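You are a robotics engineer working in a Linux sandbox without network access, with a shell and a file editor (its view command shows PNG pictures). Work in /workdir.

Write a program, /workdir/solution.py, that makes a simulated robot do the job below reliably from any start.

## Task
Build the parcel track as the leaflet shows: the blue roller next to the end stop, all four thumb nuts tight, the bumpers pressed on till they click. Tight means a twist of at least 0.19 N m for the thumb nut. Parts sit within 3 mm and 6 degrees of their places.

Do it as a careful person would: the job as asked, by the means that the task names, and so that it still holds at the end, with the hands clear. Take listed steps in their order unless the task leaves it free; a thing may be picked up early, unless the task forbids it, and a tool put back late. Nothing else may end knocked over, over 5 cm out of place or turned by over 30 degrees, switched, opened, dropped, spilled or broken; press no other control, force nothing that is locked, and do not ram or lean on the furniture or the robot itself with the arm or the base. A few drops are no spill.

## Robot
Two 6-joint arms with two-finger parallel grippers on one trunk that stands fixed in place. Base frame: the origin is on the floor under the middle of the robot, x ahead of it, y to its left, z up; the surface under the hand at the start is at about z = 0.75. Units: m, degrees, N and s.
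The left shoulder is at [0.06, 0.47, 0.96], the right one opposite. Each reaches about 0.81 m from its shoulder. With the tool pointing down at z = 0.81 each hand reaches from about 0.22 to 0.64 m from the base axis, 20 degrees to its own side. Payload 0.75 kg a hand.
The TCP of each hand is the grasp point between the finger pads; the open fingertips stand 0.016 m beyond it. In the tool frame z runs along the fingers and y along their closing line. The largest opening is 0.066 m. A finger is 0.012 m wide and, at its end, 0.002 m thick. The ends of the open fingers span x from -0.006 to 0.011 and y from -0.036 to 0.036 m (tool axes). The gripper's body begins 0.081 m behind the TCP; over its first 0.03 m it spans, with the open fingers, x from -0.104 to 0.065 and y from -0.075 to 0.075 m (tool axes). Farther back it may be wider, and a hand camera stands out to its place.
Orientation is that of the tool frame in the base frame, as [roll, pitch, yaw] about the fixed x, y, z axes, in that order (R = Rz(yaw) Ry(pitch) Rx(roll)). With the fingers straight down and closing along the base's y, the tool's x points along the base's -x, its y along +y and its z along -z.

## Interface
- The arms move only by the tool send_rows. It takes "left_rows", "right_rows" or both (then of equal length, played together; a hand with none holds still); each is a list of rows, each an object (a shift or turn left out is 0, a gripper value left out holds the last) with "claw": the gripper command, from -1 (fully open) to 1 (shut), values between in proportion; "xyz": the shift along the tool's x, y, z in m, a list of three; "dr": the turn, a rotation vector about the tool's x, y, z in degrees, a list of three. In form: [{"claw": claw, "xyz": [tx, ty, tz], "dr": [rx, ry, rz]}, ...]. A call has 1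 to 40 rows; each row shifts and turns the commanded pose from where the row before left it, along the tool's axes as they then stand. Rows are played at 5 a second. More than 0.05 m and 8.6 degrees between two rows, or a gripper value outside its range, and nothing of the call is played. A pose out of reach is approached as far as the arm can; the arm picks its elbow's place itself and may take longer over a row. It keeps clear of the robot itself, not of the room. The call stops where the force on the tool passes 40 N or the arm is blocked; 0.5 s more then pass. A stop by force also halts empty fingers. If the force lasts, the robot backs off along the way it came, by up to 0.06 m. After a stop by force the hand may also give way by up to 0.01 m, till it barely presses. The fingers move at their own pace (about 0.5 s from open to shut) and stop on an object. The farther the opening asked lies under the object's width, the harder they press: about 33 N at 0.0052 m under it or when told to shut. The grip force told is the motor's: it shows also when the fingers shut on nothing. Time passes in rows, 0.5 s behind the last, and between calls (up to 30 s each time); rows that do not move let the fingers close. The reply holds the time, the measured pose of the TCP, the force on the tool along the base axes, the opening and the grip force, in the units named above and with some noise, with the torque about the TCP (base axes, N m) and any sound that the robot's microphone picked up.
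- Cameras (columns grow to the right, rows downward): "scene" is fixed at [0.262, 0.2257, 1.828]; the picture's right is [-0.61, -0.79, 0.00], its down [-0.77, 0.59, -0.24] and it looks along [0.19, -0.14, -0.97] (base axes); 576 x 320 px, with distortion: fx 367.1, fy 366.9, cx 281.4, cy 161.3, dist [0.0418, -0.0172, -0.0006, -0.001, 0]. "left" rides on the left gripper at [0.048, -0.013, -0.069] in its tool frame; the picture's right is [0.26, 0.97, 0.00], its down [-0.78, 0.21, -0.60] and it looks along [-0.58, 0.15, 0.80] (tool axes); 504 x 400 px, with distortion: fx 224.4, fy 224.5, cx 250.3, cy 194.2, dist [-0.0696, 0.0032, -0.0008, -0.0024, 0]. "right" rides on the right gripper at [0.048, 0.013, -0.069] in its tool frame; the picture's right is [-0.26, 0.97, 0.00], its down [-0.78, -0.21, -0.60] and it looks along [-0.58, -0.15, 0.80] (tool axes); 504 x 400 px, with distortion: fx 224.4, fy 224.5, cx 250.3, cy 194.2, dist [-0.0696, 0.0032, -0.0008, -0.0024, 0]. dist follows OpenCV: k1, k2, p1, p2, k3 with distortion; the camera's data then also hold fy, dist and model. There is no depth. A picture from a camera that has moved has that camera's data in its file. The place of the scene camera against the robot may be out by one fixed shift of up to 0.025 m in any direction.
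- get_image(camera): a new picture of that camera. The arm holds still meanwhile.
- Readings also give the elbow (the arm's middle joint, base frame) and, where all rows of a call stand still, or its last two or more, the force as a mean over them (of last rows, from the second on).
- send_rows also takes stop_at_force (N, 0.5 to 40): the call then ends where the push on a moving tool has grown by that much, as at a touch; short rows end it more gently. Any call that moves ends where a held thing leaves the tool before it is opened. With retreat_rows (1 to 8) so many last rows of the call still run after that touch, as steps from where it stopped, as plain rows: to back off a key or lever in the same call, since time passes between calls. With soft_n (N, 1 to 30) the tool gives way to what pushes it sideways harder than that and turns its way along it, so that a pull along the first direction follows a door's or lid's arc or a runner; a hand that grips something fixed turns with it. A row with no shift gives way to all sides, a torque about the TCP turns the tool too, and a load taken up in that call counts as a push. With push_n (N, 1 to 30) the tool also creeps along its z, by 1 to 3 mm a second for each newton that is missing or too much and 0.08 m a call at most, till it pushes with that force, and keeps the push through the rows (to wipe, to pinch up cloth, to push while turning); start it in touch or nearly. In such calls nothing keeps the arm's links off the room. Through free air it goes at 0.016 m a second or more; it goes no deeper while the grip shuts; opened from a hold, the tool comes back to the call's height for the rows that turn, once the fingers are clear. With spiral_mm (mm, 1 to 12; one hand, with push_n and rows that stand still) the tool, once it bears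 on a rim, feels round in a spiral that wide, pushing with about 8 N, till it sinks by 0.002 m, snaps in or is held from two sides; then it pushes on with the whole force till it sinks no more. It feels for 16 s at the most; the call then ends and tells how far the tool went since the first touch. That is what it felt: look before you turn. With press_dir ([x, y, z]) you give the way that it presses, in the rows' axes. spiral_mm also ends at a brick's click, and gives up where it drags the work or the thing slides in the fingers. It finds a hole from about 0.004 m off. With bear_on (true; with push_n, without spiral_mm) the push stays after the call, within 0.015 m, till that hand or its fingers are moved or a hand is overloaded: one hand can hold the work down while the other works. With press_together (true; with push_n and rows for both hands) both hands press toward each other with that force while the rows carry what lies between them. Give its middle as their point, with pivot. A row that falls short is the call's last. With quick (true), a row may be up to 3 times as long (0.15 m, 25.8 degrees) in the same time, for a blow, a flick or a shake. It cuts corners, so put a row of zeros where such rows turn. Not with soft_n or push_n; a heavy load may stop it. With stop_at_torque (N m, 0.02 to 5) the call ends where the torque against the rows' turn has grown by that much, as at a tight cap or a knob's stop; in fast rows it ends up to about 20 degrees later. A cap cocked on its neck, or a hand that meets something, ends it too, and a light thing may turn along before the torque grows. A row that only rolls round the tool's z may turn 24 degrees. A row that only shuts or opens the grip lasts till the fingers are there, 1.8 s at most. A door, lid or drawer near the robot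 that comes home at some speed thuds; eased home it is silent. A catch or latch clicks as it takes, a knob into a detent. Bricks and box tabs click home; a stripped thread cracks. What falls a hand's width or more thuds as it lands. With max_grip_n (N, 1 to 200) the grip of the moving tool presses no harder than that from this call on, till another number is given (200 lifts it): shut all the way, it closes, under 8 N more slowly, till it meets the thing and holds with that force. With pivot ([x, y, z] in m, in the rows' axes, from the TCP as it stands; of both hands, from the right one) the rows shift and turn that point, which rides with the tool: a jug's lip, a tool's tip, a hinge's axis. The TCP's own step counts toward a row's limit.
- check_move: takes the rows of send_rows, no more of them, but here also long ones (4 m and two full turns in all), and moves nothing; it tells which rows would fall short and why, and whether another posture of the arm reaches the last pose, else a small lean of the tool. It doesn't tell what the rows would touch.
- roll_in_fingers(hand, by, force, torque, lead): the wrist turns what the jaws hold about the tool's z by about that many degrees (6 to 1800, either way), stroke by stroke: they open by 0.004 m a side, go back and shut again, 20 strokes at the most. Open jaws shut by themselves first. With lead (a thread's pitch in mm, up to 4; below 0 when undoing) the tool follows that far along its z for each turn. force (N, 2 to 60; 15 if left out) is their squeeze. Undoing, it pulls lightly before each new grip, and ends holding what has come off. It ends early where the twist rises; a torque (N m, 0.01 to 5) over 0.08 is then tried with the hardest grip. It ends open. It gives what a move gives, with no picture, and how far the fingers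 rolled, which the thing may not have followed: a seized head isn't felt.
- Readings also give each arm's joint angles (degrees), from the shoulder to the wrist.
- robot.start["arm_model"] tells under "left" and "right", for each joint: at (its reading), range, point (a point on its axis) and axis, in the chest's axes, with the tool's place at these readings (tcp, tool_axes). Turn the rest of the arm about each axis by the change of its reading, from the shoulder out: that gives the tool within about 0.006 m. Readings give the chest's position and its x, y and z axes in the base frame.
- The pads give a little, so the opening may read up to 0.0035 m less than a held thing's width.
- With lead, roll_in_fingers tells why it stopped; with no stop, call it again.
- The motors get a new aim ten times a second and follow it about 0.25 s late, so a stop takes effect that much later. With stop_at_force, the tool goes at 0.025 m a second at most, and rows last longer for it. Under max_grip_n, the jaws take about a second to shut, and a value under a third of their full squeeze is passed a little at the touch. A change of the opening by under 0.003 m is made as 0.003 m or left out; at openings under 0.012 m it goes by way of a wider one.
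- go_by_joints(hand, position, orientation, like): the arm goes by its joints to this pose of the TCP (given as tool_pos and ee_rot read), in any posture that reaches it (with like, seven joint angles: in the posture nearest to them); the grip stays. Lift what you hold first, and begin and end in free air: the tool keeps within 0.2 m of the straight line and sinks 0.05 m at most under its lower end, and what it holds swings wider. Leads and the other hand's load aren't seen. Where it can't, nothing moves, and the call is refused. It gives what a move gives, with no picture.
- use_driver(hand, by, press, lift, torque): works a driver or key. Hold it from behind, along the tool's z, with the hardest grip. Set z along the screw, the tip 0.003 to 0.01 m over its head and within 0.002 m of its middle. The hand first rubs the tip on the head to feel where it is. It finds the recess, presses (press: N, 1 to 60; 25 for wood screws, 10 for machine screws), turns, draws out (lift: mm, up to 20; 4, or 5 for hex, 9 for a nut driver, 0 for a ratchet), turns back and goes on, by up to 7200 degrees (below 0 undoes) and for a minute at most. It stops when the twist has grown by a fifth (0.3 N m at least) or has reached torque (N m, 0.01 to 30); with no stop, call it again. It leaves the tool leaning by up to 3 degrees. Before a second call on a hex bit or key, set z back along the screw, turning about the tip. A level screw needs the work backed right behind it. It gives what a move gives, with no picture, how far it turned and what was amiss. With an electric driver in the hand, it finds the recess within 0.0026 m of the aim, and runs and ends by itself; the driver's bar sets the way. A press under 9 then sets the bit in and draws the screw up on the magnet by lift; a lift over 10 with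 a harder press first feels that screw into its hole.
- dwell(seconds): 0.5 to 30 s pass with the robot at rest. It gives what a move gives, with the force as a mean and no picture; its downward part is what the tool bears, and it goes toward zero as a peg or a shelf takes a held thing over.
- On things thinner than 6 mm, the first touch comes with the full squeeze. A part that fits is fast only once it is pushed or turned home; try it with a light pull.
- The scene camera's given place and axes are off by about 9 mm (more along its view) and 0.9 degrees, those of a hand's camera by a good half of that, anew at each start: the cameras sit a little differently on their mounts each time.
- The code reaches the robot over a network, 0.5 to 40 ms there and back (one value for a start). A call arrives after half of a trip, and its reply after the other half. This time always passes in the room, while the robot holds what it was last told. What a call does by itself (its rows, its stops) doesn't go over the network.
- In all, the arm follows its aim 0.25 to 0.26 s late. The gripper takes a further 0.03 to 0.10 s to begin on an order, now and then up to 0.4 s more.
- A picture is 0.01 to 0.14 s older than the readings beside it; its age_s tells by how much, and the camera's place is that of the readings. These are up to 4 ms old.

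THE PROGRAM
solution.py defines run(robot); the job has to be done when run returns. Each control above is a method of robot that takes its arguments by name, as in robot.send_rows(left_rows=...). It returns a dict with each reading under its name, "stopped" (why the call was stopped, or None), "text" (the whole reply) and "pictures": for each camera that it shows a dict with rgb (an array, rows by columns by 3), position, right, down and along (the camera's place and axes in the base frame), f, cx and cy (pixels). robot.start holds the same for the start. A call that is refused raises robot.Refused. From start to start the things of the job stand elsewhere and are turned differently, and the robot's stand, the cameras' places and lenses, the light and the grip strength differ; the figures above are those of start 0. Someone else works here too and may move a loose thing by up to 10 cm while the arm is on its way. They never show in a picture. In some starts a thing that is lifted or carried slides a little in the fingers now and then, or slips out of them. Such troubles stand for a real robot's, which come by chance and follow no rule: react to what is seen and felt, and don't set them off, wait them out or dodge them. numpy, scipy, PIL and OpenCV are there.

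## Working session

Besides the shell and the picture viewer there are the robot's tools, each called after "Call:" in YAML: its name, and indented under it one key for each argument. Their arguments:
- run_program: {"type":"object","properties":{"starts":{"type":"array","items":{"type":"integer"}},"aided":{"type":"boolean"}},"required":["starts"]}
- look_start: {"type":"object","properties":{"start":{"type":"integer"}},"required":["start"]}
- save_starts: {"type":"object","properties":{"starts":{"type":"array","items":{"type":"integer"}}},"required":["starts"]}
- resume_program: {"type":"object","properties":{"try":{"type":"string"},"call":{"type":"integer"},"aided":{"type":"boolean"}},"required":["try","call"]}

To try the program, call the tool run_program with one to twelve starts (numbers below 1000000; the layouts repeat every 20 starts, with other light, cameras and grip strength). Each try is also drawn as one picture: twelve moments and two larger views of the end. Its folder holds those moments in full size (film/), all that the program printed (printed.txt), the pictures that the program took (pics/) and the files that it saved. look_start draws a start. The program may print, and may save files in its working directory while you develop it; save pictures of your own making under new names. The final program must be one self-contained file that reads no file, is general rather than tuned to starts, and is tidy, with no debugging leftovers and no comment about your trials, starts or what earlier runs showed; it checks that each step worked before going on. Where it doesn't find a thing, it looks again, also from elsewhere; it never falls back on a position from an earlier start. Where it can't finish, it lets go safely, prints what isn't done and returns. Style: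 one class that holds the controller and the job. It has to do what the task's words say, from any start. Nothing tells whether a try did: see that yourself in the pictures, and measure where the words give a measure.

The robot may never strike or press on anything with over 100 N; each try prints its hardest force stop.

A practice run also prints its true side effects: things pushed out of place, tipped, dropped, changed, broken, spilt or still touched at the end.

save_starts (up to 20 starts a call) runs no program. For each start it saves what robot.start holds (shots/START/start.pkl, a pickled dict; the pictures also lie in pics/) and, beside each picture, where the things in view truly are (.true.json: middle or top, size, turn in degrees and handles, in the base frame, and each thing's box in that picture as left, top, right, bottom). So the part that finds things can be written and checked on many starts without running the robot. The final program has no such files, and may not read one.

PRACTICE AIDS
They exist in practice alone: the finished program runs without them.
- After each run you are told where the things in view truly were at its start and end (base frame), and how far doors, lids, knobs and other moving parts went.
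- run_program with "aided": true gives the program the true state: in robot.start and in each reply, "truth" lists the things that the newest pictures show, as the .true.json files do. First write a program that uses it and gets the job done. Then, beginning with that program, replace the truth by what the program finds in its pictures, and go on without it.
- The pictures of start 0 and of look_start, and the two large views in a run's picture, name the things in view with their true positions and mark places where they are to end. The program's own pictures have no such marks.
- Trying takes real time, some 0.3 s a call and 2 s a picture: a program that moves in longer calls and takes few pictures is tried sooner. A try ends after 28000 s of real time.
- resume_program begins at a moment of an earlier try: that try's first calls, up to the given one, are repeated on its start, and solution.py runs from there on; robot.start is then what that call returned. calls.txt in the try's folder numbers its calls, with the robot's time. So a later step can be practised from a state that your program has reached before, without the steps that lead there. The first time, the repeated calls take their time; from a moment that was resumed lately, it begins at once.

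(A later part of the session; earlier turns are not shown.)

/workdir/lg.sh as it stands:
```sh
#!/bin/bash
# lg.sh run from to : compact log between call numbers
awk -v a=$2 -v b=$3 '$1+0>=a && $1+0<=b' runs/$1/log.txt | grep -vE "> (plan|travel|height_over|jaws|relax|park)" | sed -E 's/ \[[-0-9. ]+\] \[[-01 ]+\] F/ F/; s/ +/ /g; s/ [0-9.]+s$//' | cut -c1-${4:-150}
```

View /workdir/v/m.png

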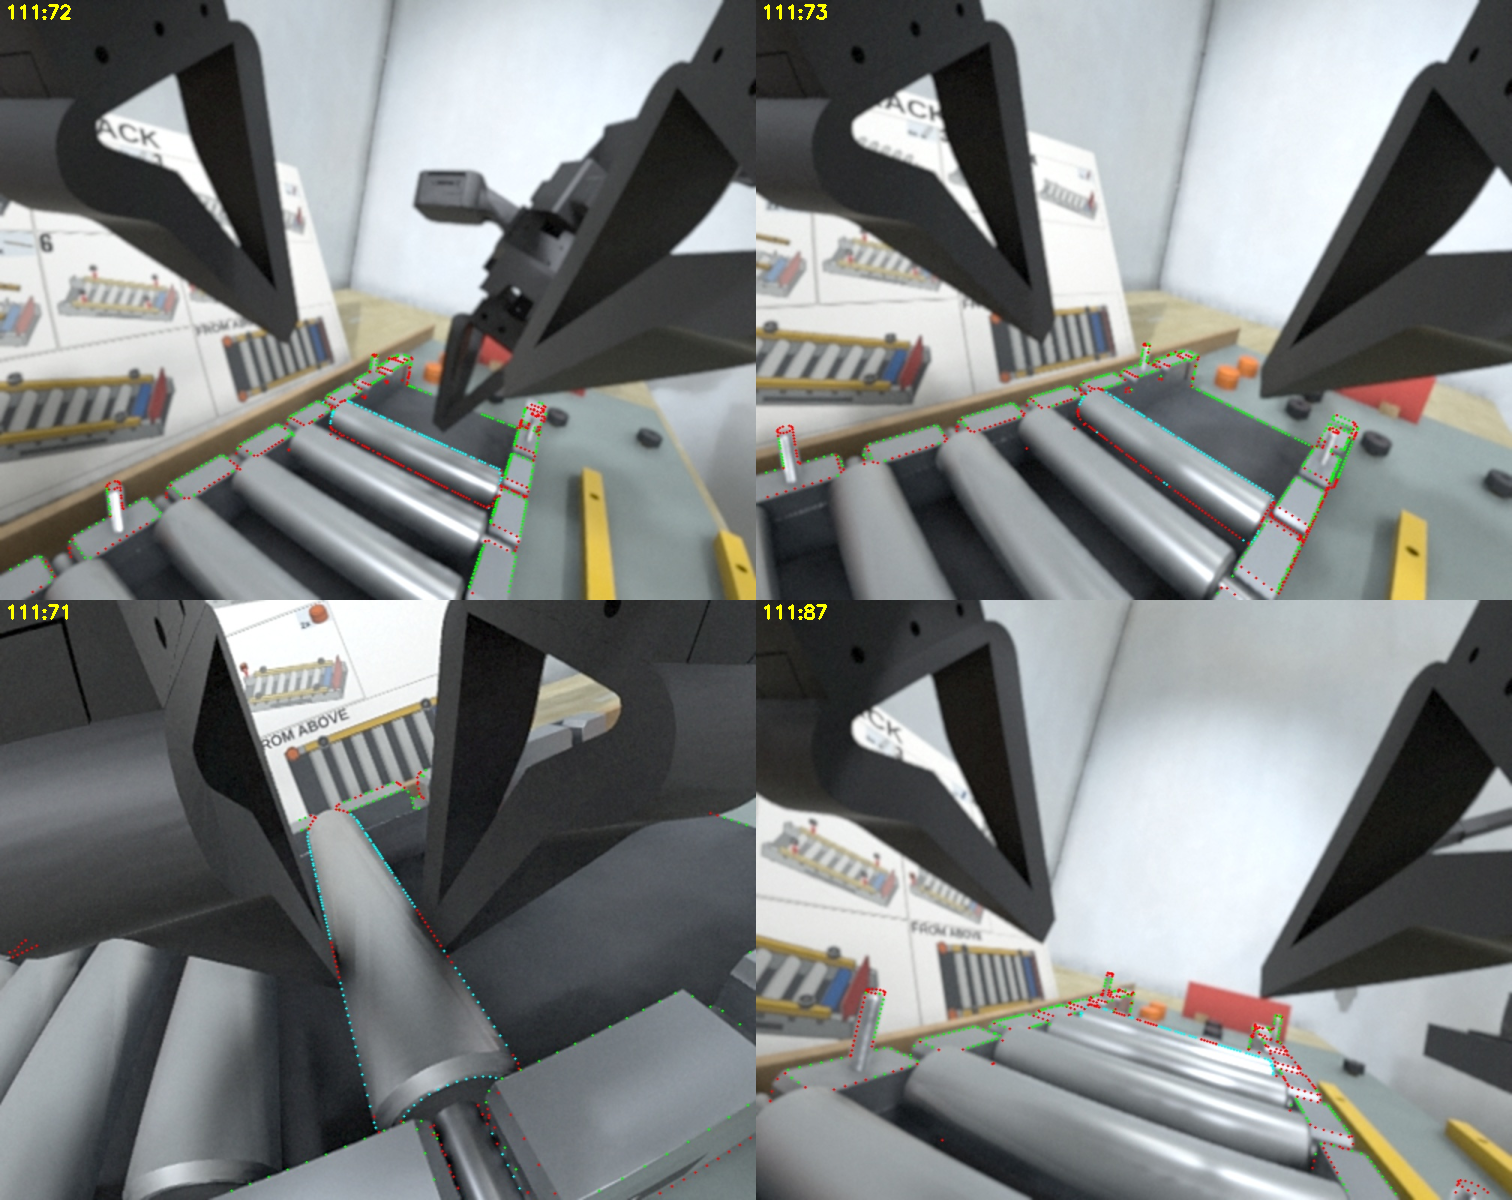

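```bash
cd /workdir && ./lg.sh 025_start75 362 440 150 | grep -vE "frame ok" | head -120
```

```text
362 726 op 0.0262 0.1 F [-2.8, 0.8, -0.5] [0.07, -0.07, 0.03] at [0.5293 0.0834 0.827 ]
363 728 drive l 6 [0.2 -0.6 0.5|-0.1 0.1 0.2] F [2.5, -1.9, -4.6]
363 728 > confirm left guide 2
364 728 v122 r guide 2 ok 0.84 204 [-0.3 -0.7 0.0|-0.1 -0.6 -0.1] far 1.3 [-3.1 -0.7 -0.1]
364 728 > sits guide 2
364 728 sits True [ 0.3 0.1 0.1 -0.3 0.1 0.2]
365 735 drive r 26 [-0.2 1.2 0.3|0.1 -0.4 0.0] F [5.4, -1.8, -0.1]
365 735 DONE guide 2 {'centre': [0.534, 0.059, 0.811], 'yaw': 90.0, 'tilt': 0, 'foot_top_z': [0.804, 0.818]}
365 735 CHECKPOINT 10
365 735 STEP 11 nut [ 0.076 -0.115 0.023] 0
365 735 > fit_nut nut 1
365 735 > spanner nut 1
365 735 spanner right lean 55.0 [-0.0059 0. 0.0102] 6.901970348236236 [-322.5 -347.5] [-322.5 -347.5]
365 735 > take right nut 1
366 742 drive l 27 [-0.4 0.1 0.4|0.0 -0.4 -0.3] F [6.0, 2.1, -0.1]
366 742 > pick right nut 1
366 742 > seize right nut 1
367 748 drive r 26 [-0.9 -0.6 -1.6|-0.5 -0.0 0.3] F [-4.2, -5.6, 2.3]
368 748 v123 r frame NO 0.00 0 [0.0 0.0 0.0|0.0 0.0 0.0] far 0.0
368 748 v123 r nut 1 ok 0.65 83 [0.6 -3.2 0.7|-0.4 -0.2 -0.2] far 1.8 [-4. -0.4 0. ]
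368 748 > grip right nut 1
369 750 drive r 2 [-0.2 -0.9 -1.2|-0.4 0.3 0.1] F [-6.8, -7.0, 2.8]
370 751 drive r 5 [-0.2 -2.0 -0.2|-0.4 0.1 -0.0] F [-5.8, -6.8, 3.7]
371 752 drive r 1 [0.9 -0.2 -0.6|0.0 -0.0 0.1] F [-0.4, -0.5, 1.4]
372 754 op 0.0243 33.4 F [-4.8, -5.8, 2.4] [0.09, -0.09, 0.16] at [ 0.4979 -0.196 0.7765]
373 755 drive r 4 [-0.9 -0.5 -1.2|-0.3 0.3 -0.1] F [6.7, 8.4, -5.7]
373 755 > start_nut right nut 1
373 755 > line_up right nut 1 0.0095
374 764 drive r 38 [1.0 -0.6 6.3|0.4 -0.5 0.0] F [-1.5, -0.4, 2.9]
375 764 v124 r nut 1 ok 0.48 58 [-1.0 -0.7 -1.0|0.0 0.1 0.0] far 1.3 [-4.2 -2.6 -0.3]
376 766 drive r 2 [0.7 -0.3 5.6|0.5 -0.4 -0.4] F [-11.6, -8.0, 1.7]
377 768 drive r 3 [2.1 0.9 7.2|0.7 -0.5 -0.4] F [-6.8, -3.7, 1.4]
378 769 drive r 2 [-0.3 0.5 -1.1|0.1 0.4 -0.0] F [3.4, 1.6, 1.2]
379 769 v125 r nut 1 ok 0.50 64 [-0.5 -0.4 0.1|0.1 -0.1 0.0] far 0.8 [-4.1 -2.4 -0.9]
380 771 drive r 5 [0.0 -0.1 3.8|0.1 0.0 -0.0] F [-6.1, -5.1, 7.4]
381 773 drive r 4 [1.1 -0.2 4.8|0.0 -0.5 0.3] F [-11.6, -9.4, 4.5]
381 773 > comes_up right
382 774 drive r 2 [2.7 2.3 10.1|0.6 -1.2 0.1] F [6.3, 6.0, -5.1]
383 776 drive r 2 [1.5 0.9 8.6|0.6 -0.8 -0.1] F [13.2, 11.8, -3.5]
384 777 drive r 4 [0.6 0.1 -3.0|0.2 -0.0 0.1] F [-0.6, 1.6, 0.3]
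385 777 v126 r nut 1 ok 0.60 65 [-0.5 -0.4 0.1|-0.4 0.6 -0.0] far 0.7 [-4.3 -3. -0.3]
386 779 drive r 1 [0.4 -0.2 -0.5|0.1 0.3 0.1] F [16.9, 8.0, -4.7]
387 780 drive r 4 [0.5 -0.7 4.2|-0.3 0.1 0.2] F [-11.1, -5.4, 6.9]
388 782 drive r 4 [1.6 -0.8 4.9|0.3 -0.5 0.2] F [-9.6, -9.9, 4.7]
388 782 > comes_up right
389 784 drive r 2 [0.7 2.9 4.9|0.2 -0.5 0.2] F [0.6, -0.7, -4.9]
390 785 drive r 2 [0.6 0.2 2.4|0.1 -0.0 -0.1] F [-0.3, 0.1, -4.9]
391 787 drive r 4 [1.9 -2.0 -0.5|-0.2 -0.2 -0.3] F [-11.8, -5.2, 1.9]
392 787 v127 r nut 1 ok 0.56 60 [-0.0 0.0 0.2|-0.4 0.6 -0.0] far 0.6 [-3.9 -2.5 0.2]
393 788 drive r 1 [0.8 0.2 2.2|0.2 -0.2 -0.2] F [14.9, 7.6, -4.7]
394 790 drive r 5 [-0.3 -0.1 2.8|-0.1 -0.0 -0.1] F [-3.9, -2.5, 5.3]
395 792 drive r 4 [0.0 0.2 3.1|-0.1 -0.5 0.4] F [-12.4, -10.3, 5.9]
395 792 > comes_up right
396 793 drive r 2 [1.9 1.6 5.8|0.3 -0.6 0.1] F [5.1, 3.5, -4.3]
397 794 drive r 2 [-0.0 0.4 0.4|-0.1 -0.1 0.3] F [3.2, 2.7, -5.5]
398 796 drive r 4 [-0.2 1.2 -1.6|-0.1 0.1 -0.2] F [-1.4, -0.4, 0.4]
399 796 v128 r nut 1 ok 0.54 72 [-1.8 -1.4 0.5|7.2 -10.0 -0.1] far 1.6 SHIFTED [-4.8 -2.7 0.7]
399 796 FAIL 11 nut the right arm cannot reach there ['fit_nut', 'start_nut', 'settle', 'glide', 'line', 'reach']
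400 797 op 0.0262 0.1 F [2.1, -0.2, 2.0] [-0.06, 0.16, -0.02] at [0.2985 0.5612 0.9503]
401 799 op 0.0361 0.0 F [-0.1, -0.5, 0.5] [0.03, 0.06, 0.0] at [0.2986 0.5609 0.9502]
402 800 op 0.0243 32.8 F [8.9, 4.6, -2.9] [0.01, 0.03, 0.0] at [ 0.6781 -0.0592 0.8489]
402 800 > comes_up right
403 801 drive r 2 [-0.1 -0.0 0.6|0.0 -0.0 0.0] F [9.9, 4.6, -4.8]
404 803 drive r 6 [-0.1 -0.7 -0.6|0.0 0.1 -0.3] F [2.3, 1.0, -5.3]
404 803 > set_down right nut 1
405 809 drive r 21 [-1.2 -1.3 -1.2|-0.2 0.4 0.3] F [-2.3, -6.8, 2.3]
406 809 v129 r nut 1 ok 0.56 68 [-2.1 -0.6 0.8|0.1 -0.2 -0.0] far 1.9 [-6.1 -1.4 3.7]
407 810 drive r 1 [-0.5 -1.4 -0.7|-0.2 0.3 0.1] F [-3.4, -8.9, 2.5]
408 813 drive r 8 [1.0 0.2 6.0|-0.3 -0.3 0.1] F [-7.1, -13.9, 9.5]
408 813 > release right nut 1
409 814 op 0.0243 33.3 F [-0.5, -0.3, -1.4] [0.14, -0.07, 0.12] at [0.3954 0.0987 0.7805]
410 815 op 0.0361 0.0 F [0.7, 0.0, -1.3] [0.14, -0.06, 0.14] at [0.3953 0.0983 0.7805]
411 817 drive r 6 [0.3 -0.8 -0.8|-0.2 -0.2 -0.1] F [5.4, 13.4, -5.8]
412 817 v130 r nut 1 ok 0.85 98 [0.7 -1.1 0.2|0.1 -0.2 -0.0] far 0.8 [-5.6 -1.3 0.2]
413 825 drive r 35 [-0.5 1.2 0.2|-0.0 -0.1 0.0] F [5.0, -1.6, 0.3]
413 825 > survey
414 825 > spot
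414 825 v131 s bumper 1 ok 1.00 27 [-1.6 -0.8 -0.0|-0.0 0.0 -0.0] far 0.4 [-4.2 -1.9 -0. ]
414 825 v131 s bumper 2 ok 1.00 32 [-1.4 -0.6 -0.0|-0.0 0.0 -0.0] far 0.3 [-4. -2.2 -0. ]
414 825 v131 s nut 1 ok 0.79 26 [-0.9 1.1 -0.0|-0.0 -0.0 -0.0] far 0.3 [-3.8 -0.4 -0. ]
414 825 v131 s nut 2 ok 0.76 25 [-0.5 1.3 -0.1|0.0 0.0 0.0] far 0.3 [-3.5 -0.7 -0. ]
414 825 v131 s nut 3 ok 0.79 27 [-0.6 0.6 -0.0|-0.0 -0.0 -0.0] far 0.2 [-3.6 -1.4 -0. ]
414 825 v131 s nut 4 ok 0.59 17 [-1.7 0.4 0.0|0.0 0.0 0.0] far 0.4 [-3.1 -0.1 -0. ]
414 825 STEP 11 nut [ 0.076 -0.115 0.023] 1
414 825 > fit_nut nut 1
414 825 > spanner nut 1
414 825 spanner right lean 55.0 [-0.0059 0. 0.0102] 6.909833430566571 [-322.5 -347.5] [-322.5 -347.5]
414 825 > take right nut 1
414 825 > pick right nut 1
414 825 > seize right nut 1
415 834 drive r 29 [-3.7 0.7 -1.3|0.4 0.7 -0.2] F [-11.4, -1.2, 3.8]
416 834 v132 r nut 1 ok 0.50 68 [0.5 -0.6 0.2|0.1 -0.0 0.0] far 1.0 [-3.4 -0.6 -0. ]
416 834 > face right 0.16
417 843 drive r 38 [-0.4 -0.1 1.6|-0.0 -0.1 -0.2] F [1.6, 1.4, 3.6]
417 843 face right dist 160 [ 0.71 -0.15 -0.69] [ 36. 34. 88. -32. 41. 72.]
418 843 v133 r nut 1 ok 0.99 90 [-0.6 -0.1 -0.4|0.1 0.0 -0.1] far 1.5 [-3.5 -0.7 -0.1]
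419 852 drive r 38 [-0.5 1.1 0.9|0.4 -0.1 -0.0] F [-0.2, -0.4, 1.7]
420 852 v134 r nut 1 ok 0.49 65 [0.1 -0.0 0.1|0.1 -0.0 0.0] far 0.6 [-3.4 -0.7 -0.1]
420 852 > grip right nut 1
421 854 drive r 2 [-2.1 -1.4 -1.8|-0.0 0.5 -0.0] F [-11.0, -2.2, 4.0]
422 855 drive r 1 [-1.2 0.0 -2.5|0.0 0.3 -0.2] F [-9.2, -1.5, 3.6]
423 856 drive r 1 [1.0 0.8 1.6|0.2 0.0 -0.2] F [2.9, 0.1, -3.2]
424 858 drive r 5 [-1.0 0.3 -1.4|0.0 0.2 0.2] F [-9.1, -1.9, 3.4]
425 859 drive r 1 [0.1 -0.1 -0.5|0.2 0.1 0.0] F [9.0, 1.3, -3.7]
426 860 op 0.0243 33.1 F [11.7, 2.2, 0.8] [0.05, 0.08, 0.16] at [ 0.5781 -0.2066 0.7766]
427 862 drive r 4 [0.2 0.7 -2.1|0.2 0.3 -0.1] F [13.6, 2.8, -5.8]
427 862 > start_nut right nut 1
427 862 > line_up right nut 1 0.0095
428 869 drive r 30 [0.3 2.0 1.9|0.3 -0.2 0.3] F [1.5, 0.8, 2.9]
429 869 v135 r nut 1 ok 0.45 49 [-0.5 -0.4 -0.5|0.3 0.1 0.0] far 0.8 [-1.2 -0.8 0. ]
430 871 drive r 3 [0.2 -0.7 -0.9|-0.0 0.1 -0.1] F [-2.6, -1.6, 2.1]
431 871 v136 r nut 1 ok 0.42 46 [-0.2 -0.2 0.0|-0.0 0.2 -0.0] far 0.5 [-2.1 -0.5 0.1]
432 871 TEXT send_rows ['stops so far: 1, the hardest at 40 N', 'stopped in row 7 (right hand): the force on the tool passed its limit at 40 N (the re
432 874 BELIEVE right [-0. 1.6 0.2 0.6 -0.7 -0.8]
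432 874 drive r 5 [-0.0 0.0 2.3|-0.2 0.0 0.1] F [8.6, 3.7, -1.2]
433 874 TEXT send_rows ['stops so far: 1, the hardest at 40 N'] None
433 875 drive r 4 [0.3 -0.6 2.9|0.5 0.2 -0.4] F [-14.1, -12.5, -4.2]
433 875 > comes_up right
434 875 TEXT send_rows ['stops so far: 1, the hardest at 40 N'] None
434 876 drive r 2 [-0.3 0.2 -4.6|0.1 0.1 -0.2] F [19.2, 16.5, -19.5]
```

```bash
cd /workdir && wc -l src/* && cat mk.sh && cat src/a_geom.py
```

```text
    80 src/a_geom.py
   102 src/b_arm.py
   367 src/c_vision.py
   117 src/d_parts.py
   440 src/e_core.py
   485 src/f_job.py
   165 src/g_nuts.py
   111 src/g_zflow.py
   100 src/x_dev.py
  1967 total
#!/bin/bash
# mk.sh experiment.py [checkpoint.pkl]
cd /workdir; cat src/a_geom.py src/c_vision.py src/b_arm.py src/d_parts.py src/e_core.py src/f_job.py src/g_*.py src/x_dev.py $1 > solution.py 2>/dev/null
[ -n "$2" ] && python3 -c "
import base64,zlib,pickle,sys
b=open('$2','rb').read();print('\nSTATE=%r'%base64.b64encode(zlib.compress(b)).decode());print('resume at call',pickle.loads(b)['calls'],file=sys.stderr)" >> solution.py
python3 -c "import ast;ast.parse(open('solution.py').read())"
import itertools

import cv2
import numpy as np
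from scipy.linalg import block_diag
from scipy.spatial import ConvexHull
from scipy.spatial.transform import Rotation

EX, EY, EZ = np.eye(3)


# ---------------------------------------------------------------- rigid motions

def cheapest(option):
    return option[0]


def unit(v):
    return np.asarray(v, float) / np.linalg.norm(v)


def turn(axis, degrees):
    return Rotation.from_rotvec(unit(axis) * np.radians(degrees)).as_matrix()


def pose(position=(0, 0, 0), rotation=None):
    T = np.eye(4)
    T[:3, 3] = position
    if rotation is not None:
        T[:3, :3] = rotation
    return T


def inverse(T):
    return pose(-T[:3, :3].T @ T[:3, 3], T[:3, :3].T)


def carry(T, points):
    return np.asarray(points, float) @ T[:3, :3].T + T[:3, 3]


def rotvec(R):
    return Rotation.from_matrix(R).as_rotvec()


def motion(twist, centre=(0, 0, 0)):
    """The motion that turns by twist[3:] (rad) about centre and then shifts by twist[:3]."""
    R = Rotation.from_rotvec(twist[3:]).as_matrix()
    return pose(twist[:3] + np.asarray(centre) - R @ np.asarray(centre), R)


def difference(A, B):
    """The twist about B's origin that takes pose B to pose A."""
    return np.r_[A[:3, 3] - B[:3, 3], rotvec(A[:3, :3] @ B[:3, :3].T)]


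def lever(arm):
    """Maps a twist about one point to the same twist about a point that lies arm away."""
    L = np.eye(6)
    L[:3, 3:] = np.cross(np.eye(3), arm).T
    return L


def raised(T, height):
    return pose((0, 0, height)) @ T


def beside(attempt):
    """Small level shifts that wind outward from no shift at all."""
    return 0.0006 * np.sqrt(attempt) * np.array([np.cos(2.4 * attempt), np.sin(2.4 * attempt)])


def spread(mm, degrees, axes=np.eye(3)):
    """Covariance of a twist from its standard deviations along and about the given axes."""
    C = np.zeros((6, 6))
    C[:3, :3] = axes @ np.diag((np.ones(3) * mm / 1000) ** 2) @ axes.T
    C[3:, 3:] = axes @ np.diag(np.radians(np.ones(3) * degrees) ** 2) @ axes.T
    return C
```

```bash
cd /workdir && cat src/c_vision.py
```

```text
# ---------------------------------------------------------------- shapes

def polyhedron(corners, paint, edges=True, step=0.003):
    """A convex solid: its planes, and points with directions along its edges."""
    corners = np.asarray(corners, float)
    planes = np.unique(np.round(ConvexHull(corners).equations, 7) + 0.0, axis=0)
    on = np.abs(corners @ planes[:, :3].T + planes[:, 3]) < 1e-6
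    points, tangents = [np.zeros((0, 3))], [np.zeros((0, 3))]
    for i, j in itertools.combinations(range(len(corners)), 2):
        if edges and (on[i] & on[j]).sum() >= 2:
            span = corners[j] - corners[i]
            n = max(1, round(np.linalg.norm(span) / step))
            points.append(corners[i] + np.outer((np.arange(n) + 0.5) / n, span))
            tangents.append(np.tile(unit(span), (n, 1)))
    return dict(planes=planes, tube=None, paint=paint, points=np.vstack(points), tangents=np.vstack(tangents),
                hull=corners)


def box(xs, ys, zs, paint, **options):
    return polyhedron(list(itertools.product(xs, ys, zs)), paint, **options)


def cylinder(a, b, radius, paint, rims=(0, 1), sides=True, step=0.003):
    """A round solid from a to b. Its side outline depends on the view and is made in outline()."""
    a, b = np.asarray(a, float), np.asarray(b, float)
    axis = unit(b - a)
    u = unit(np.cross(axis, EX if abs(axis[0]) < 0.9 else EY))
    angles = np.linspace(0, 2 * np.pi, max(14, round(2 * np.pi * radius / step)), endpoint=False)
    ring = np.outer(np.cos(angles), u) + np.outer(np.sin(angles), np.cross(axis, u))
    n = max(2, round(np.linalg.norm(b - a) / step)) if sides else 0
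    return dict(planes=np.array([np.r_[-axis, axis @ a], np.r_[axis, -axis @ b]]), tube=(a, axis, radius),
                paint=paint, spine=a + np.outer((np.arange(n) + 0.5) / max(n, 1), b - a),
                points=np.vstack([np.zeros((0, 3))] + [(a, b)[k] + radius * ring for k in rims]),
                tangents=np.vstack([np.zeros((0, 3))] + [np.cross(axis, ring) for _ in rims]),
                hull=np.vstack([a + 1.03 * radius * ring, b + 1.03 * radius * ring]))


def skin(solids, step):
    """Points all over the surfaces of some solids."""
    points = []
    for s in solids:
        for a, b, c in s["hull"][ConvexHull(s["hull"]).simplices]:
            n = int(max(np.linalg.norm(b - a), np.linalg.norm(c - a)) / step) + 2
            u, v = (w.reshape(-1, 1) for w in np.meshgrid(*[np.linspace(0, 1, n)] * 2))
            points.append(a + u * (b - a + v * (c - b)))
    points = np.vstack(points)
    points = points[np.unique(np.round(points / step), axis=0, return_index=True)[1]]
    return np.vstack([points] + [s["hull"] for s in solids])


def gap(solids, points):
    """Roughly the least distance from any of the points to some flat-faced solids."""
    return min((points @ s["planes"][:, :3].T + s["planes"][:, 3]).max(1).min() for s in solids)


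def outline(solids, eye):
    """Points and directions of all edges that may show from eye (in the solids' own frame)."""
    points, tangents = [s["points"] for s in solids], [s["tangents"] for s in solids]
    for s in solids:
        if s["tube"] is not None and len(s["spine"]):
            a, axis, radius = s["tube"]
            out = eye - a - axis * ((eye - a) @ axis)
            cosine = min(1.0, radius / np.linalg.norm(out))
            for side in (-1, 1):
                offset = cosine * unit(out) + side * np.sqrt(1 - cosine ** 2) * np.cross(axis, unit(out))
                points.append(s["spine"] + radius * offset)
                tangents.append(np.tile(axis, (len(s["spine"]), 1)))
    return np.vstack(points), np.vstack(tangents)


def cast(things, eye, rays):
    """Distance, expected colour and shininess of what each ray meets first among things = [(solids, pose)]."""
    depth, shiny = np.full(len(rays), np.inf), np.zeros(len(rays), bool)
    colour = np.full((len(rays), 3), np.nan)
    for solids, T in things:
        o, v = carry(inverse(T), eye), rays @ T[:3, :3]
        for s in solids:
            slope, gap = v @ s["planes"][:, :3].T, s["planes"][:, :3] @ o + s["planes"][:, 3]
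            t = -gap / np.where(np.abs(slope) < 1e-12, 1e-12, slope)
            entries = np.where(slope <= -1e-12, t, -np.inf)
            near, far = entries.max(1), np.where(slope > -1e-12, t, np.inf).min(1)
            side = np.zeros(len(rays), bool)
            if s["tube"] is not None:
                a, axis, radius = s["tube"]
                w, f = o - a - axis * ((o - a) @ axis), v - np.outer(v @ axis, axis)
                A, B = (f * f).sum(1) + 1e-12, f @ w
                root = B * B - A * (w @ w - radius ** 2)
                first = (-B - np.sqrt(np.abs(root))) / A
                side = first > near
                near = np.maximum(near, first)
                far = np.where(root > 0, np.minimum(far, (-B + np.sqrt(np.abs(root))) / A), -np.inf)
            hit = np.flatnonzero((near < far) & (near > 0) & (near < depth))
            if not len(hit):
                continue
            normal = s["planes"][entries[hit].argmax(1), :3]
            if s["tube"] is not None:
                normal = np.where(side[hit, None], (w + f[hit] * near[hit, None]) / radius, normal)
            top, flank = np.array(PAINT[s["paint"]], float)
            depth[hit], shiny[hit] = near[hit], s["paint"] == "chrome"
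            colour[hit] = flank + np.maximum(normal @ T[2, :3], 0)[:, None] ** 2 * (top - flank)
            if s["paint"] == "chrome":
                colour[hit] += 230 * ((normal * f[hit]).sum(1) / np.sqrt(A[hit]))[:, None] ** 12
    return depth, colour, shiny


# ---------------------------------------------------------------- pictures

def make_view(picture):
    """A picture with its lens, its given pose and its brightness-normalised colour gradients."""
    u, _, v = np.linalg.svd(np.array([picture["right"], picture["down"], picture["along"]], float).T)
    rgb = np.asarray(picture["rgb"], np.float32)
    light = cv2.GaussianBlur(rgb.mean(2), (0, 0), 3.0)[..., None] + 0.12 * rgb.mean()
    fine, coarse = ([cv2.Sobel(cv2.GaussianBlur(rgb, (0, 0), blur), cv2.CV_32F, *d, ksize=3, scale=gain / 8) / light
                     for d in ((1, 0), (0, 1))] for blur, gain in ((0.8, 1), (3.0, 1.5)))
    return dict(rgb=rgb, fine=fine, coarse=coarse, given=pose(picture["position"], u @ v),
                focal=np.array([picture["f"], picture.get("fy", picture["f"])], float),
                centre=np.array([picture["cx"], picture["cy"]], float),
                dist=np.array(picture.get("dist", [0] * 5), float))


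def project(view, Q):
    """Pixels of points given in the camera's frame; points far outside the view land far outside the picture."""
    k1, k2, p1, p2, k3 = view["dist"].tolist()
    z = np.maximum(Q[..., 2], 1e-4)
    x, y = Q[..., 0] / z, Q[..., 1] / z
    r2 = np.minimum(x * x + y * y, 2.6)
    k = 1 + r2 * (k1 + r2 * (k2 + r2 * k3)) + np.clip(2 * (p1 * y + p2 * x), -0.05, 0.05)
    bent = np.stack([x * k + p2 * r2, y * k + p1 * r2], -1)
    return bent * view["focal"] + view["centre"]


def sight(view, pixels):
    """Unit rays in the camera's frame through the given pixels."""
    pixels = np.asarray(pixels, float)
    Q = np.concatenate([(pixels - view["centre"]) / view["focal"], np.ones(pixels.shape[:-1] + (1,))], -1)
    for _ in range(12):
        Q[..., :2] += (pixels - project(view, Q)) / view["focal"]
    return Q / np.linalg.norm(Q, axis=-1, keepdims=True)


def sample(image, pixels):
    pixels = np.clip(pixels, -9, 2000).astype(np.float32)
    return cv2.remap(image, pixels[..., 0], pixels[..., 1], cv2.INTER_LINEAR)


def within(view, pixels, margin=3):
    size = np.array(view["rgb"].shape[1::-1])
    return ((pixels > margin) & (pixels < size - 1 - margin)).all(-1)


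def expected_edges(view, camera, targets, others, limit=700):
    """Edge points of the targets that should show, with their normals in the picture and their colour steps."""
    eye, to_camera = camera[:3, 3], inverse(camera)
    found = [(outline(solids, carry(inverse(T), eye)), T) for solids, T in targets]
    P = np.vstack([carry(T, o[0]) for o, T in found])
    along = np.vstack([o[1] @ T[:3, :3].T for o, T in found])
    uv = project(view, carry(to_camera, P))
    tangent = project(view, carry(to_camera, P + 1e-4 * along)) - uv
    length = np.linalg.norm(tangent, axis=1)
    distance = np.linalg.norm(P - eye, axis=1)
    keep = within(view, uv) & (length * distance > 0.2e-4 * view["focal"][0])
    if "blind" in view:
        keep &= sample(view["blind"], uv[None])[0] == 0 if len(uv) else keep
    P, uv, distance = P[keep], uv[keep], distance[keep]
    normal = tangent[keep] @ [[0, 1], [-1, 0]] / length[keep, None]
    keep = cast(targets + others, eye, (P - eye) / distance[:, None])[0] > distance - 0.0008
    P, uv, normal = P[keep], uv[keep], normal[keep]
    rays = sight(view, np.vstack([uv + 1.2 * normal, uv - 1.2 * normal])) @ camera[:3, :3].T
    _, colour, shiny = cast(targets + others, eye, rays)
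    vague = np.split(shiny | np.isnan(colour[:, 0]), 2)
    (ahead, behind), either = np.split(colour, 2), np.logical_xor(*vague)
    step = (ahead - behind) / (0.5 * (ahead + behind).mean(1, keepdims=True) + 12)
    either &= ~(np.linalg.norm(step, axis=1) > 1.0)
    step[either] = 0.3
    size = np.nan_to_num(np.linalg.norm(step, axis=1))
    keep = np.flatnonzero((size > 0.3) & ~np.logical_and(*vague))
    cells = np.c_[np.round(uv[keep] / 2.5), np.round(normal[keep] * 1.4)]
    keep = keep[np.sort(np.unique(cells, axis=0, return_index=True)[1])]
    keep = keep[np.linspace(0, len(keep) - 1, min(limit, len(keep))).astype(int)]
    return dict(P=P[keep], normal=normal[keep], step=step[keep] / size[keep, None], either=either[keep])


def response(view, edges, pixels, scale="fine"):
    """How strongly each edge's colour step, or any step where that is not known, shows at pixels (edges by
    candidates by 2), and how strongly it shows along the edge instead of across it."""
    du, dv = (sample(g, pixels) for g in view[scale])
    nu, nv = edges["normal"].astype(np.float32).T[:, :, None, None]
    value, skew = (np.where(edges["either"][:, None], 0.8 * np.sqrt(np.einsum("nkc,nkc->nk", g, g)),
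                            np.einsum("nkc,nc->nk", g, edges["step"].astype(np.float32)))
                   for g in (du * nu + dv * nv, dv * nu - du * nv))
    if "blind" in view:
        value = value * (sample(view["blind"], pixels) == 0)
    return value, np.abs(skew)


def pixel_jacobian(view, camera, P, centre):
    to_camera = inverse(camera)
    uv = project(view, carry(to_camera, P))
    moves = [np.tile(e, (len(P), 1)) for e in np.eye(3)] + [np.cross(e, P - centre) for e in np.eye(3)]
    return uv, np.stack([(project(view, carry(to_camera, P + 1e-5 * m)) - uv) / 1e-5 for m in moves], -1)


def align(view, camera, targets, others, centre, prior, tries=1500):
    """Move the targets as one body about centre till their edges lie on those of the picture.

    Returns the twist, the information that the picture gives on it, the share of the expected edges
    that were found, the same for those that mark the ends of its length, and their number."""
    rng = np.random.default_rng(0)
    values, vectors = np.linalg.eigh(prior)
    root = vectors * np.sqrt(np.maximum(values, 0))
    nothing = dict(twist=np.zeros(6), information=np.zeros((6, 6)), share=0.0, ends=0.0, count=0)

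    def linear(edges, z):
        twist = root @ z
        return pixel_jacobian(view, camera, carry(motion(twist, centre), edges["P"]), centre + twist[:3])

    def edges_at(z):
        """The edges to expect; those that alone pin down some direction count for more."""
        M = motion(root @ z, centre)
        edges = expected_edges(view, camera, [(s, M @ T) for s, T in targets], others)
        edges["P"] = carry(inverse(M), edges["P"])
        J = np.einsum("nd,ndk->nk", edges["normal"], linear(edges, z)[1]) @ root
        leverage = (J @ np.linalg.inv(J.T @ J + 0.25 * len(J) * np.eye(6) + 1e-9 * np.eye(6)) * J).sum(1)
        edges["worth"] = 0.4 + 0.6 * np.minimum(leverage * len(J) / (leverage.sum() + 1e-9), 4)
        return edges

    def refine(edges, z, windows):
        for window in windows:
            uv, J = linear(edges, z)
            J = np.einsum("nd,ndk->nk", edges["normal"], J) @ root
            offsets = np.arange(-window - 1, window + 1.01, 0.5)
            value, skew = response(view, edges, uv[:, None] + offsets[None, :, None] * edges["normal"][:, None])
            before, middle, after = value[:, :-2], value[:, 1:-1], value[:, 2:]
            peak = (middle >= before) & (middle > after) & (middle > 0.025 + 1.2 * skew[:, 1:-1])
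            merit = peak * np.sqrt(np.clip(middle, 0, 0.3)) * np.exp(-0.5 * (offsets[1:-1] / (0.7 * window)) ** 2)
            rows, k = np.arange(len(uv)), merit.argmax(1)
            a, b, c = before[rows, k], middle[rows, k], after[rows, k]
            miss = offsets[k + 1] + 0.25 * np.clip((a - c) / np.minimum(a - 2 * b + c, -1e-9), -1, 1)
            trust = (merit[rows, k] > 0) * np.clip(b / 0.1, 0, 1)
            dz = np.zeros(6)
            for _ in range(4):
                left = miss - J @ dz
                weight = trust / (1 + (left / (0.25 * window)) ** 2) ** 2
                H = (J.T * weight) @ J / (0.4 * window) ** 2
                dz = np.linalg.solve(H + np.eye(6), (J.T * weight) @ miss / (0.4 * window) ** 2 - z)
            z = z + dz
        return z, weight, (trust > 0) & (np.abs(miss - J @ dz) < 1.0)

    edges = edges_at(np.zeros(6))
    if len(edges["P"]) < 8:
        return nothing
    few = {k: v[::1 + len(v) // 260] for k, v in edges.items()}
    J = linear(few, np.zeros(6))[1] @ root
    wander = np.sqrt((J ** 2).sum((1, 2)).mean())
    guesses = [np.zeros(6)]
    if wander > 1.5:
        Q = carry(inverse(camera), few["P"]).astype(np.float32)
        moves = (np.array([lever(arm)[:3] for arm in few["P"] - centre]) @ root).astype(np.float32)
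        moves = np.einsum("dc,ndk->nkc", camera[:3, :3].astype(np.float32), moves)
        pool = np.vstack([np.zeros(6), 1.3 * rng.standard_normal((tries, 6))])
        for reach, narrowing in ((1, 0.35), (0.35, 0.18), (0.18, 0.08), (0.08, 0.04), (0, None)):
            if narrowing and reach * wander < 1:
                continue
            value, skew = response(view, few, project(view, Q[:, None] + pool.astype(np.float32) @ moves),
                                   "coarse" if reach * wander > 4 else "fine")
            score = few["worth"] @ np.clip(value - 0.7 * skew, -0.02, 0.1) / 0.1 - (pool ** 2).sum(1)
            best = pool[np.argsort(-score)[:40]]
            if narrowing:
                pool = np.vstack([best, np.repeat(best, tries // 40, 0)
                                  + narrowing * rng.standard_normal((tries // 40 * 40, 6))])
        for z in best:
            if len(guesses) < 6 and all(np.sqrt(((J @ (z - g)) ** 2).sum(1).mean()) > 2 for g in guesses):
                guesses.append(z)
    fits = [refine(few, z, (5, 4, 3, 2.5, 2)) for z in guesses]
    z = max(fits, key=lambda f: f[1] @ few["worth"] - 0.5 * f[0] @ f[0])[0]
    for windows in ((3, 2.5, 2), (2, 2, 2)):
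        edges = edges_at(z)
        if len(edges["P"]) < 8:
            return nothing
        z, weight, good = refine(edges, z, windows)
    uv, J = linear(edges, z)
    J = np.einsum("nd,ndk->nk", edges["normal"], J)
    information = (J.T * weight) @ J / (0.4 ** 2 * (1 + weight.sum() / 25))
    lengthwise = np.abs(J[:, :3] @ motion(root @ z)[:3, :3] @ targets[0][1][:3, 0]) / np.linalg.norm(J[:, :3], axis=1)
    marks = lengthwise > 0.15
    return dict(twist=root @ z, information=information, share=float(np.average(good, weights=edges["worth"])),
                ends=(good & marks).sum() / max(marks.sum(), 4), count=int(good.sum()), middle=edges["P"].mean(0), pixels=uv, good=good, far=float(np.linalg.norm(z)))


def tone(colours):
    """Colours on logarithmic scales: brightness, from blue to yellow, and from green to purple."""
    r, g, b = np.moveaxis(np.log(np.asarray(colours, np.float32) + 8), -1, 0)
    return np.stack([(r + g + b) / 3, 1.13 * r - 0.28 * g - 0.85 * b, 1.13 * r - 1.98 * g + 0.85 * b], -1)


def search(view, camera, solids, height, region, yaws, cell, bench=None, cues=(1, 1, 1)):
    """Look for a thing that lies on the mat, by comparing the picture's ground plan with rendered templates.

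    region is ((x from, x to), (y from, y to)), and cues weigh brightness and hues. Once the bench's pose is known,
    only its mat counts as ground. Returns the scores and poses of the best matches."""
    eye, radius = camera[:3, 3], max(np.linalg.norm(s["hull"], axis=1).max() for s in solids) + 0.012
    xs, ys = (np.arange(a - radius, b + radius, cell) for a, b in region)
    grid = np.stack(np.meshgrid(xs, ys, [height], indexing="ij"), -1)[:, :, 0]
    pixels = project(view, carry(inverse(camera), grid))
    seen = ground = within(view, pixels) & (sample(view["blind"], pixels) == 0)
    if bench is not None:
        behind = carry(inverse(bench), eye + (grid - eye) * (eye[2] - MAT_TOP) / (eye[2] - height))
        ground = seen & inside(behind, np.add(MAT, (0.005, -0.005)))
    if ground.sum() < 500:
        return []

    def contrast(colours):
        if bench is not None:
            return tone(colours) - np.median(tone(colours)[ground], axis=0)
        return tone(colours) - tone(cv2.medianBlur(np.clip(colours, 0, 255).astype(np.uint8), 2 * round(0.05 / cell) + 1))

    def slide(image, kernel):
        return cv2.filter2D(np.float32(image), -1, np.ascontiguousarray(kernel, np.float32), borderType=cv2.BORDER_CONSTANT)

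    plan = contrast(sample(view["rgb"], pixels)) * seen[..., None] * cues
    power, middle = (plan ** 2).sum(-1), np.r_[np.mean(region, axis=1), height]
    steps = np.arange(-round(radius / cell), round(radius / cell) + 1) * cell
    patch = np.stack(np.meshgrid(steps, steps, [0], indexing="ij"), -1)[:, :, 0]
    rays = (patch + middle - eye).reshape(-1, 3)
    rays /= np.linalg.norm(rays, axis=1, keepdims=True)
    blur = max(0.6, 0.7 * np.linalg.norm(middle - eye) / view["focal"][0] / cell)
    best, angle = np.zeros(seen.shape), np.zeros(seen.shape)
    for yaw in yaws:
        colour = cast([(solids, pose(middle, turn(EZ, yaw)))], eye, rays)[1].reshape(patch.shape)
        body = np.float32(~np.isnan(colour[..., 0]))
        colour[body == 0] = PAINT["mat"][0]
        template = cv2.GaussianBlur(colour, (0, 0), blur)
        template = (contrast(template) if bench is None else tone(template) - tone(PAINT["mat"][0])) * cues
        window = cv2.dilate(body, disc(round(0.007 / cell)))
        energy = (template ** 2).sum(-1) * window
        match = sum(slide(plan[..., c], template[..., c] * window) for c in range(3))
        score = 2 * match / (slide(power, body) + slide(power * ground, window - body)
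                             + 0.5 * (slide(seen, energy) + energy.sum()) + 1e-6)
        angle[score > best] = yaw
        best = np.maximum(best, score)
    peaks = inside(grid, region) & (best > 0.25) & (best >= cv2.dilate(best, disc(3)))
    order = np.argsort(-best[peaks])[:60]
    return [(score, pose(point, turn(EZ, yaw)))
            for score, point, yaw in zip(best[peaks][order], grid[peaks][order], angle[peaks][order])]


def inside(points, region):
    return np.all([(points[..., k] >= a) & (points[..., k] <= b) for k, (a, b) in enumerate(region)], axis=0)


def silhouette(view, camera, things, margin):
    """A mask over what some things hide in a picture, grown by so many pixels."""
    mask = np.zeros(view["rgb"].shape[:2], np.uint8)
    for solids, T in things:
        for solid in solids:
            corners = carry(inverse(camera) @ T, solid["hull"])
            ahead = corners[:, 2] > 0.004
            if ahead.all() or (len(corners) > 8 and ahead.sum() > 2):
                pixels = np.clip(project(view, corners[ahead]), -9000, 9000).astype(np.int32)
                cv2.fillConvexPoly(mask, cv2.convexHull(pixels), 1)
    return cv2.dilate(mask, disc(margin))


def disc(radius):
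    return cv2.getStructuringElement(cv2.MORPH_ELLIPSE, (2 * radius + 1, 2 * radius + 1))
```

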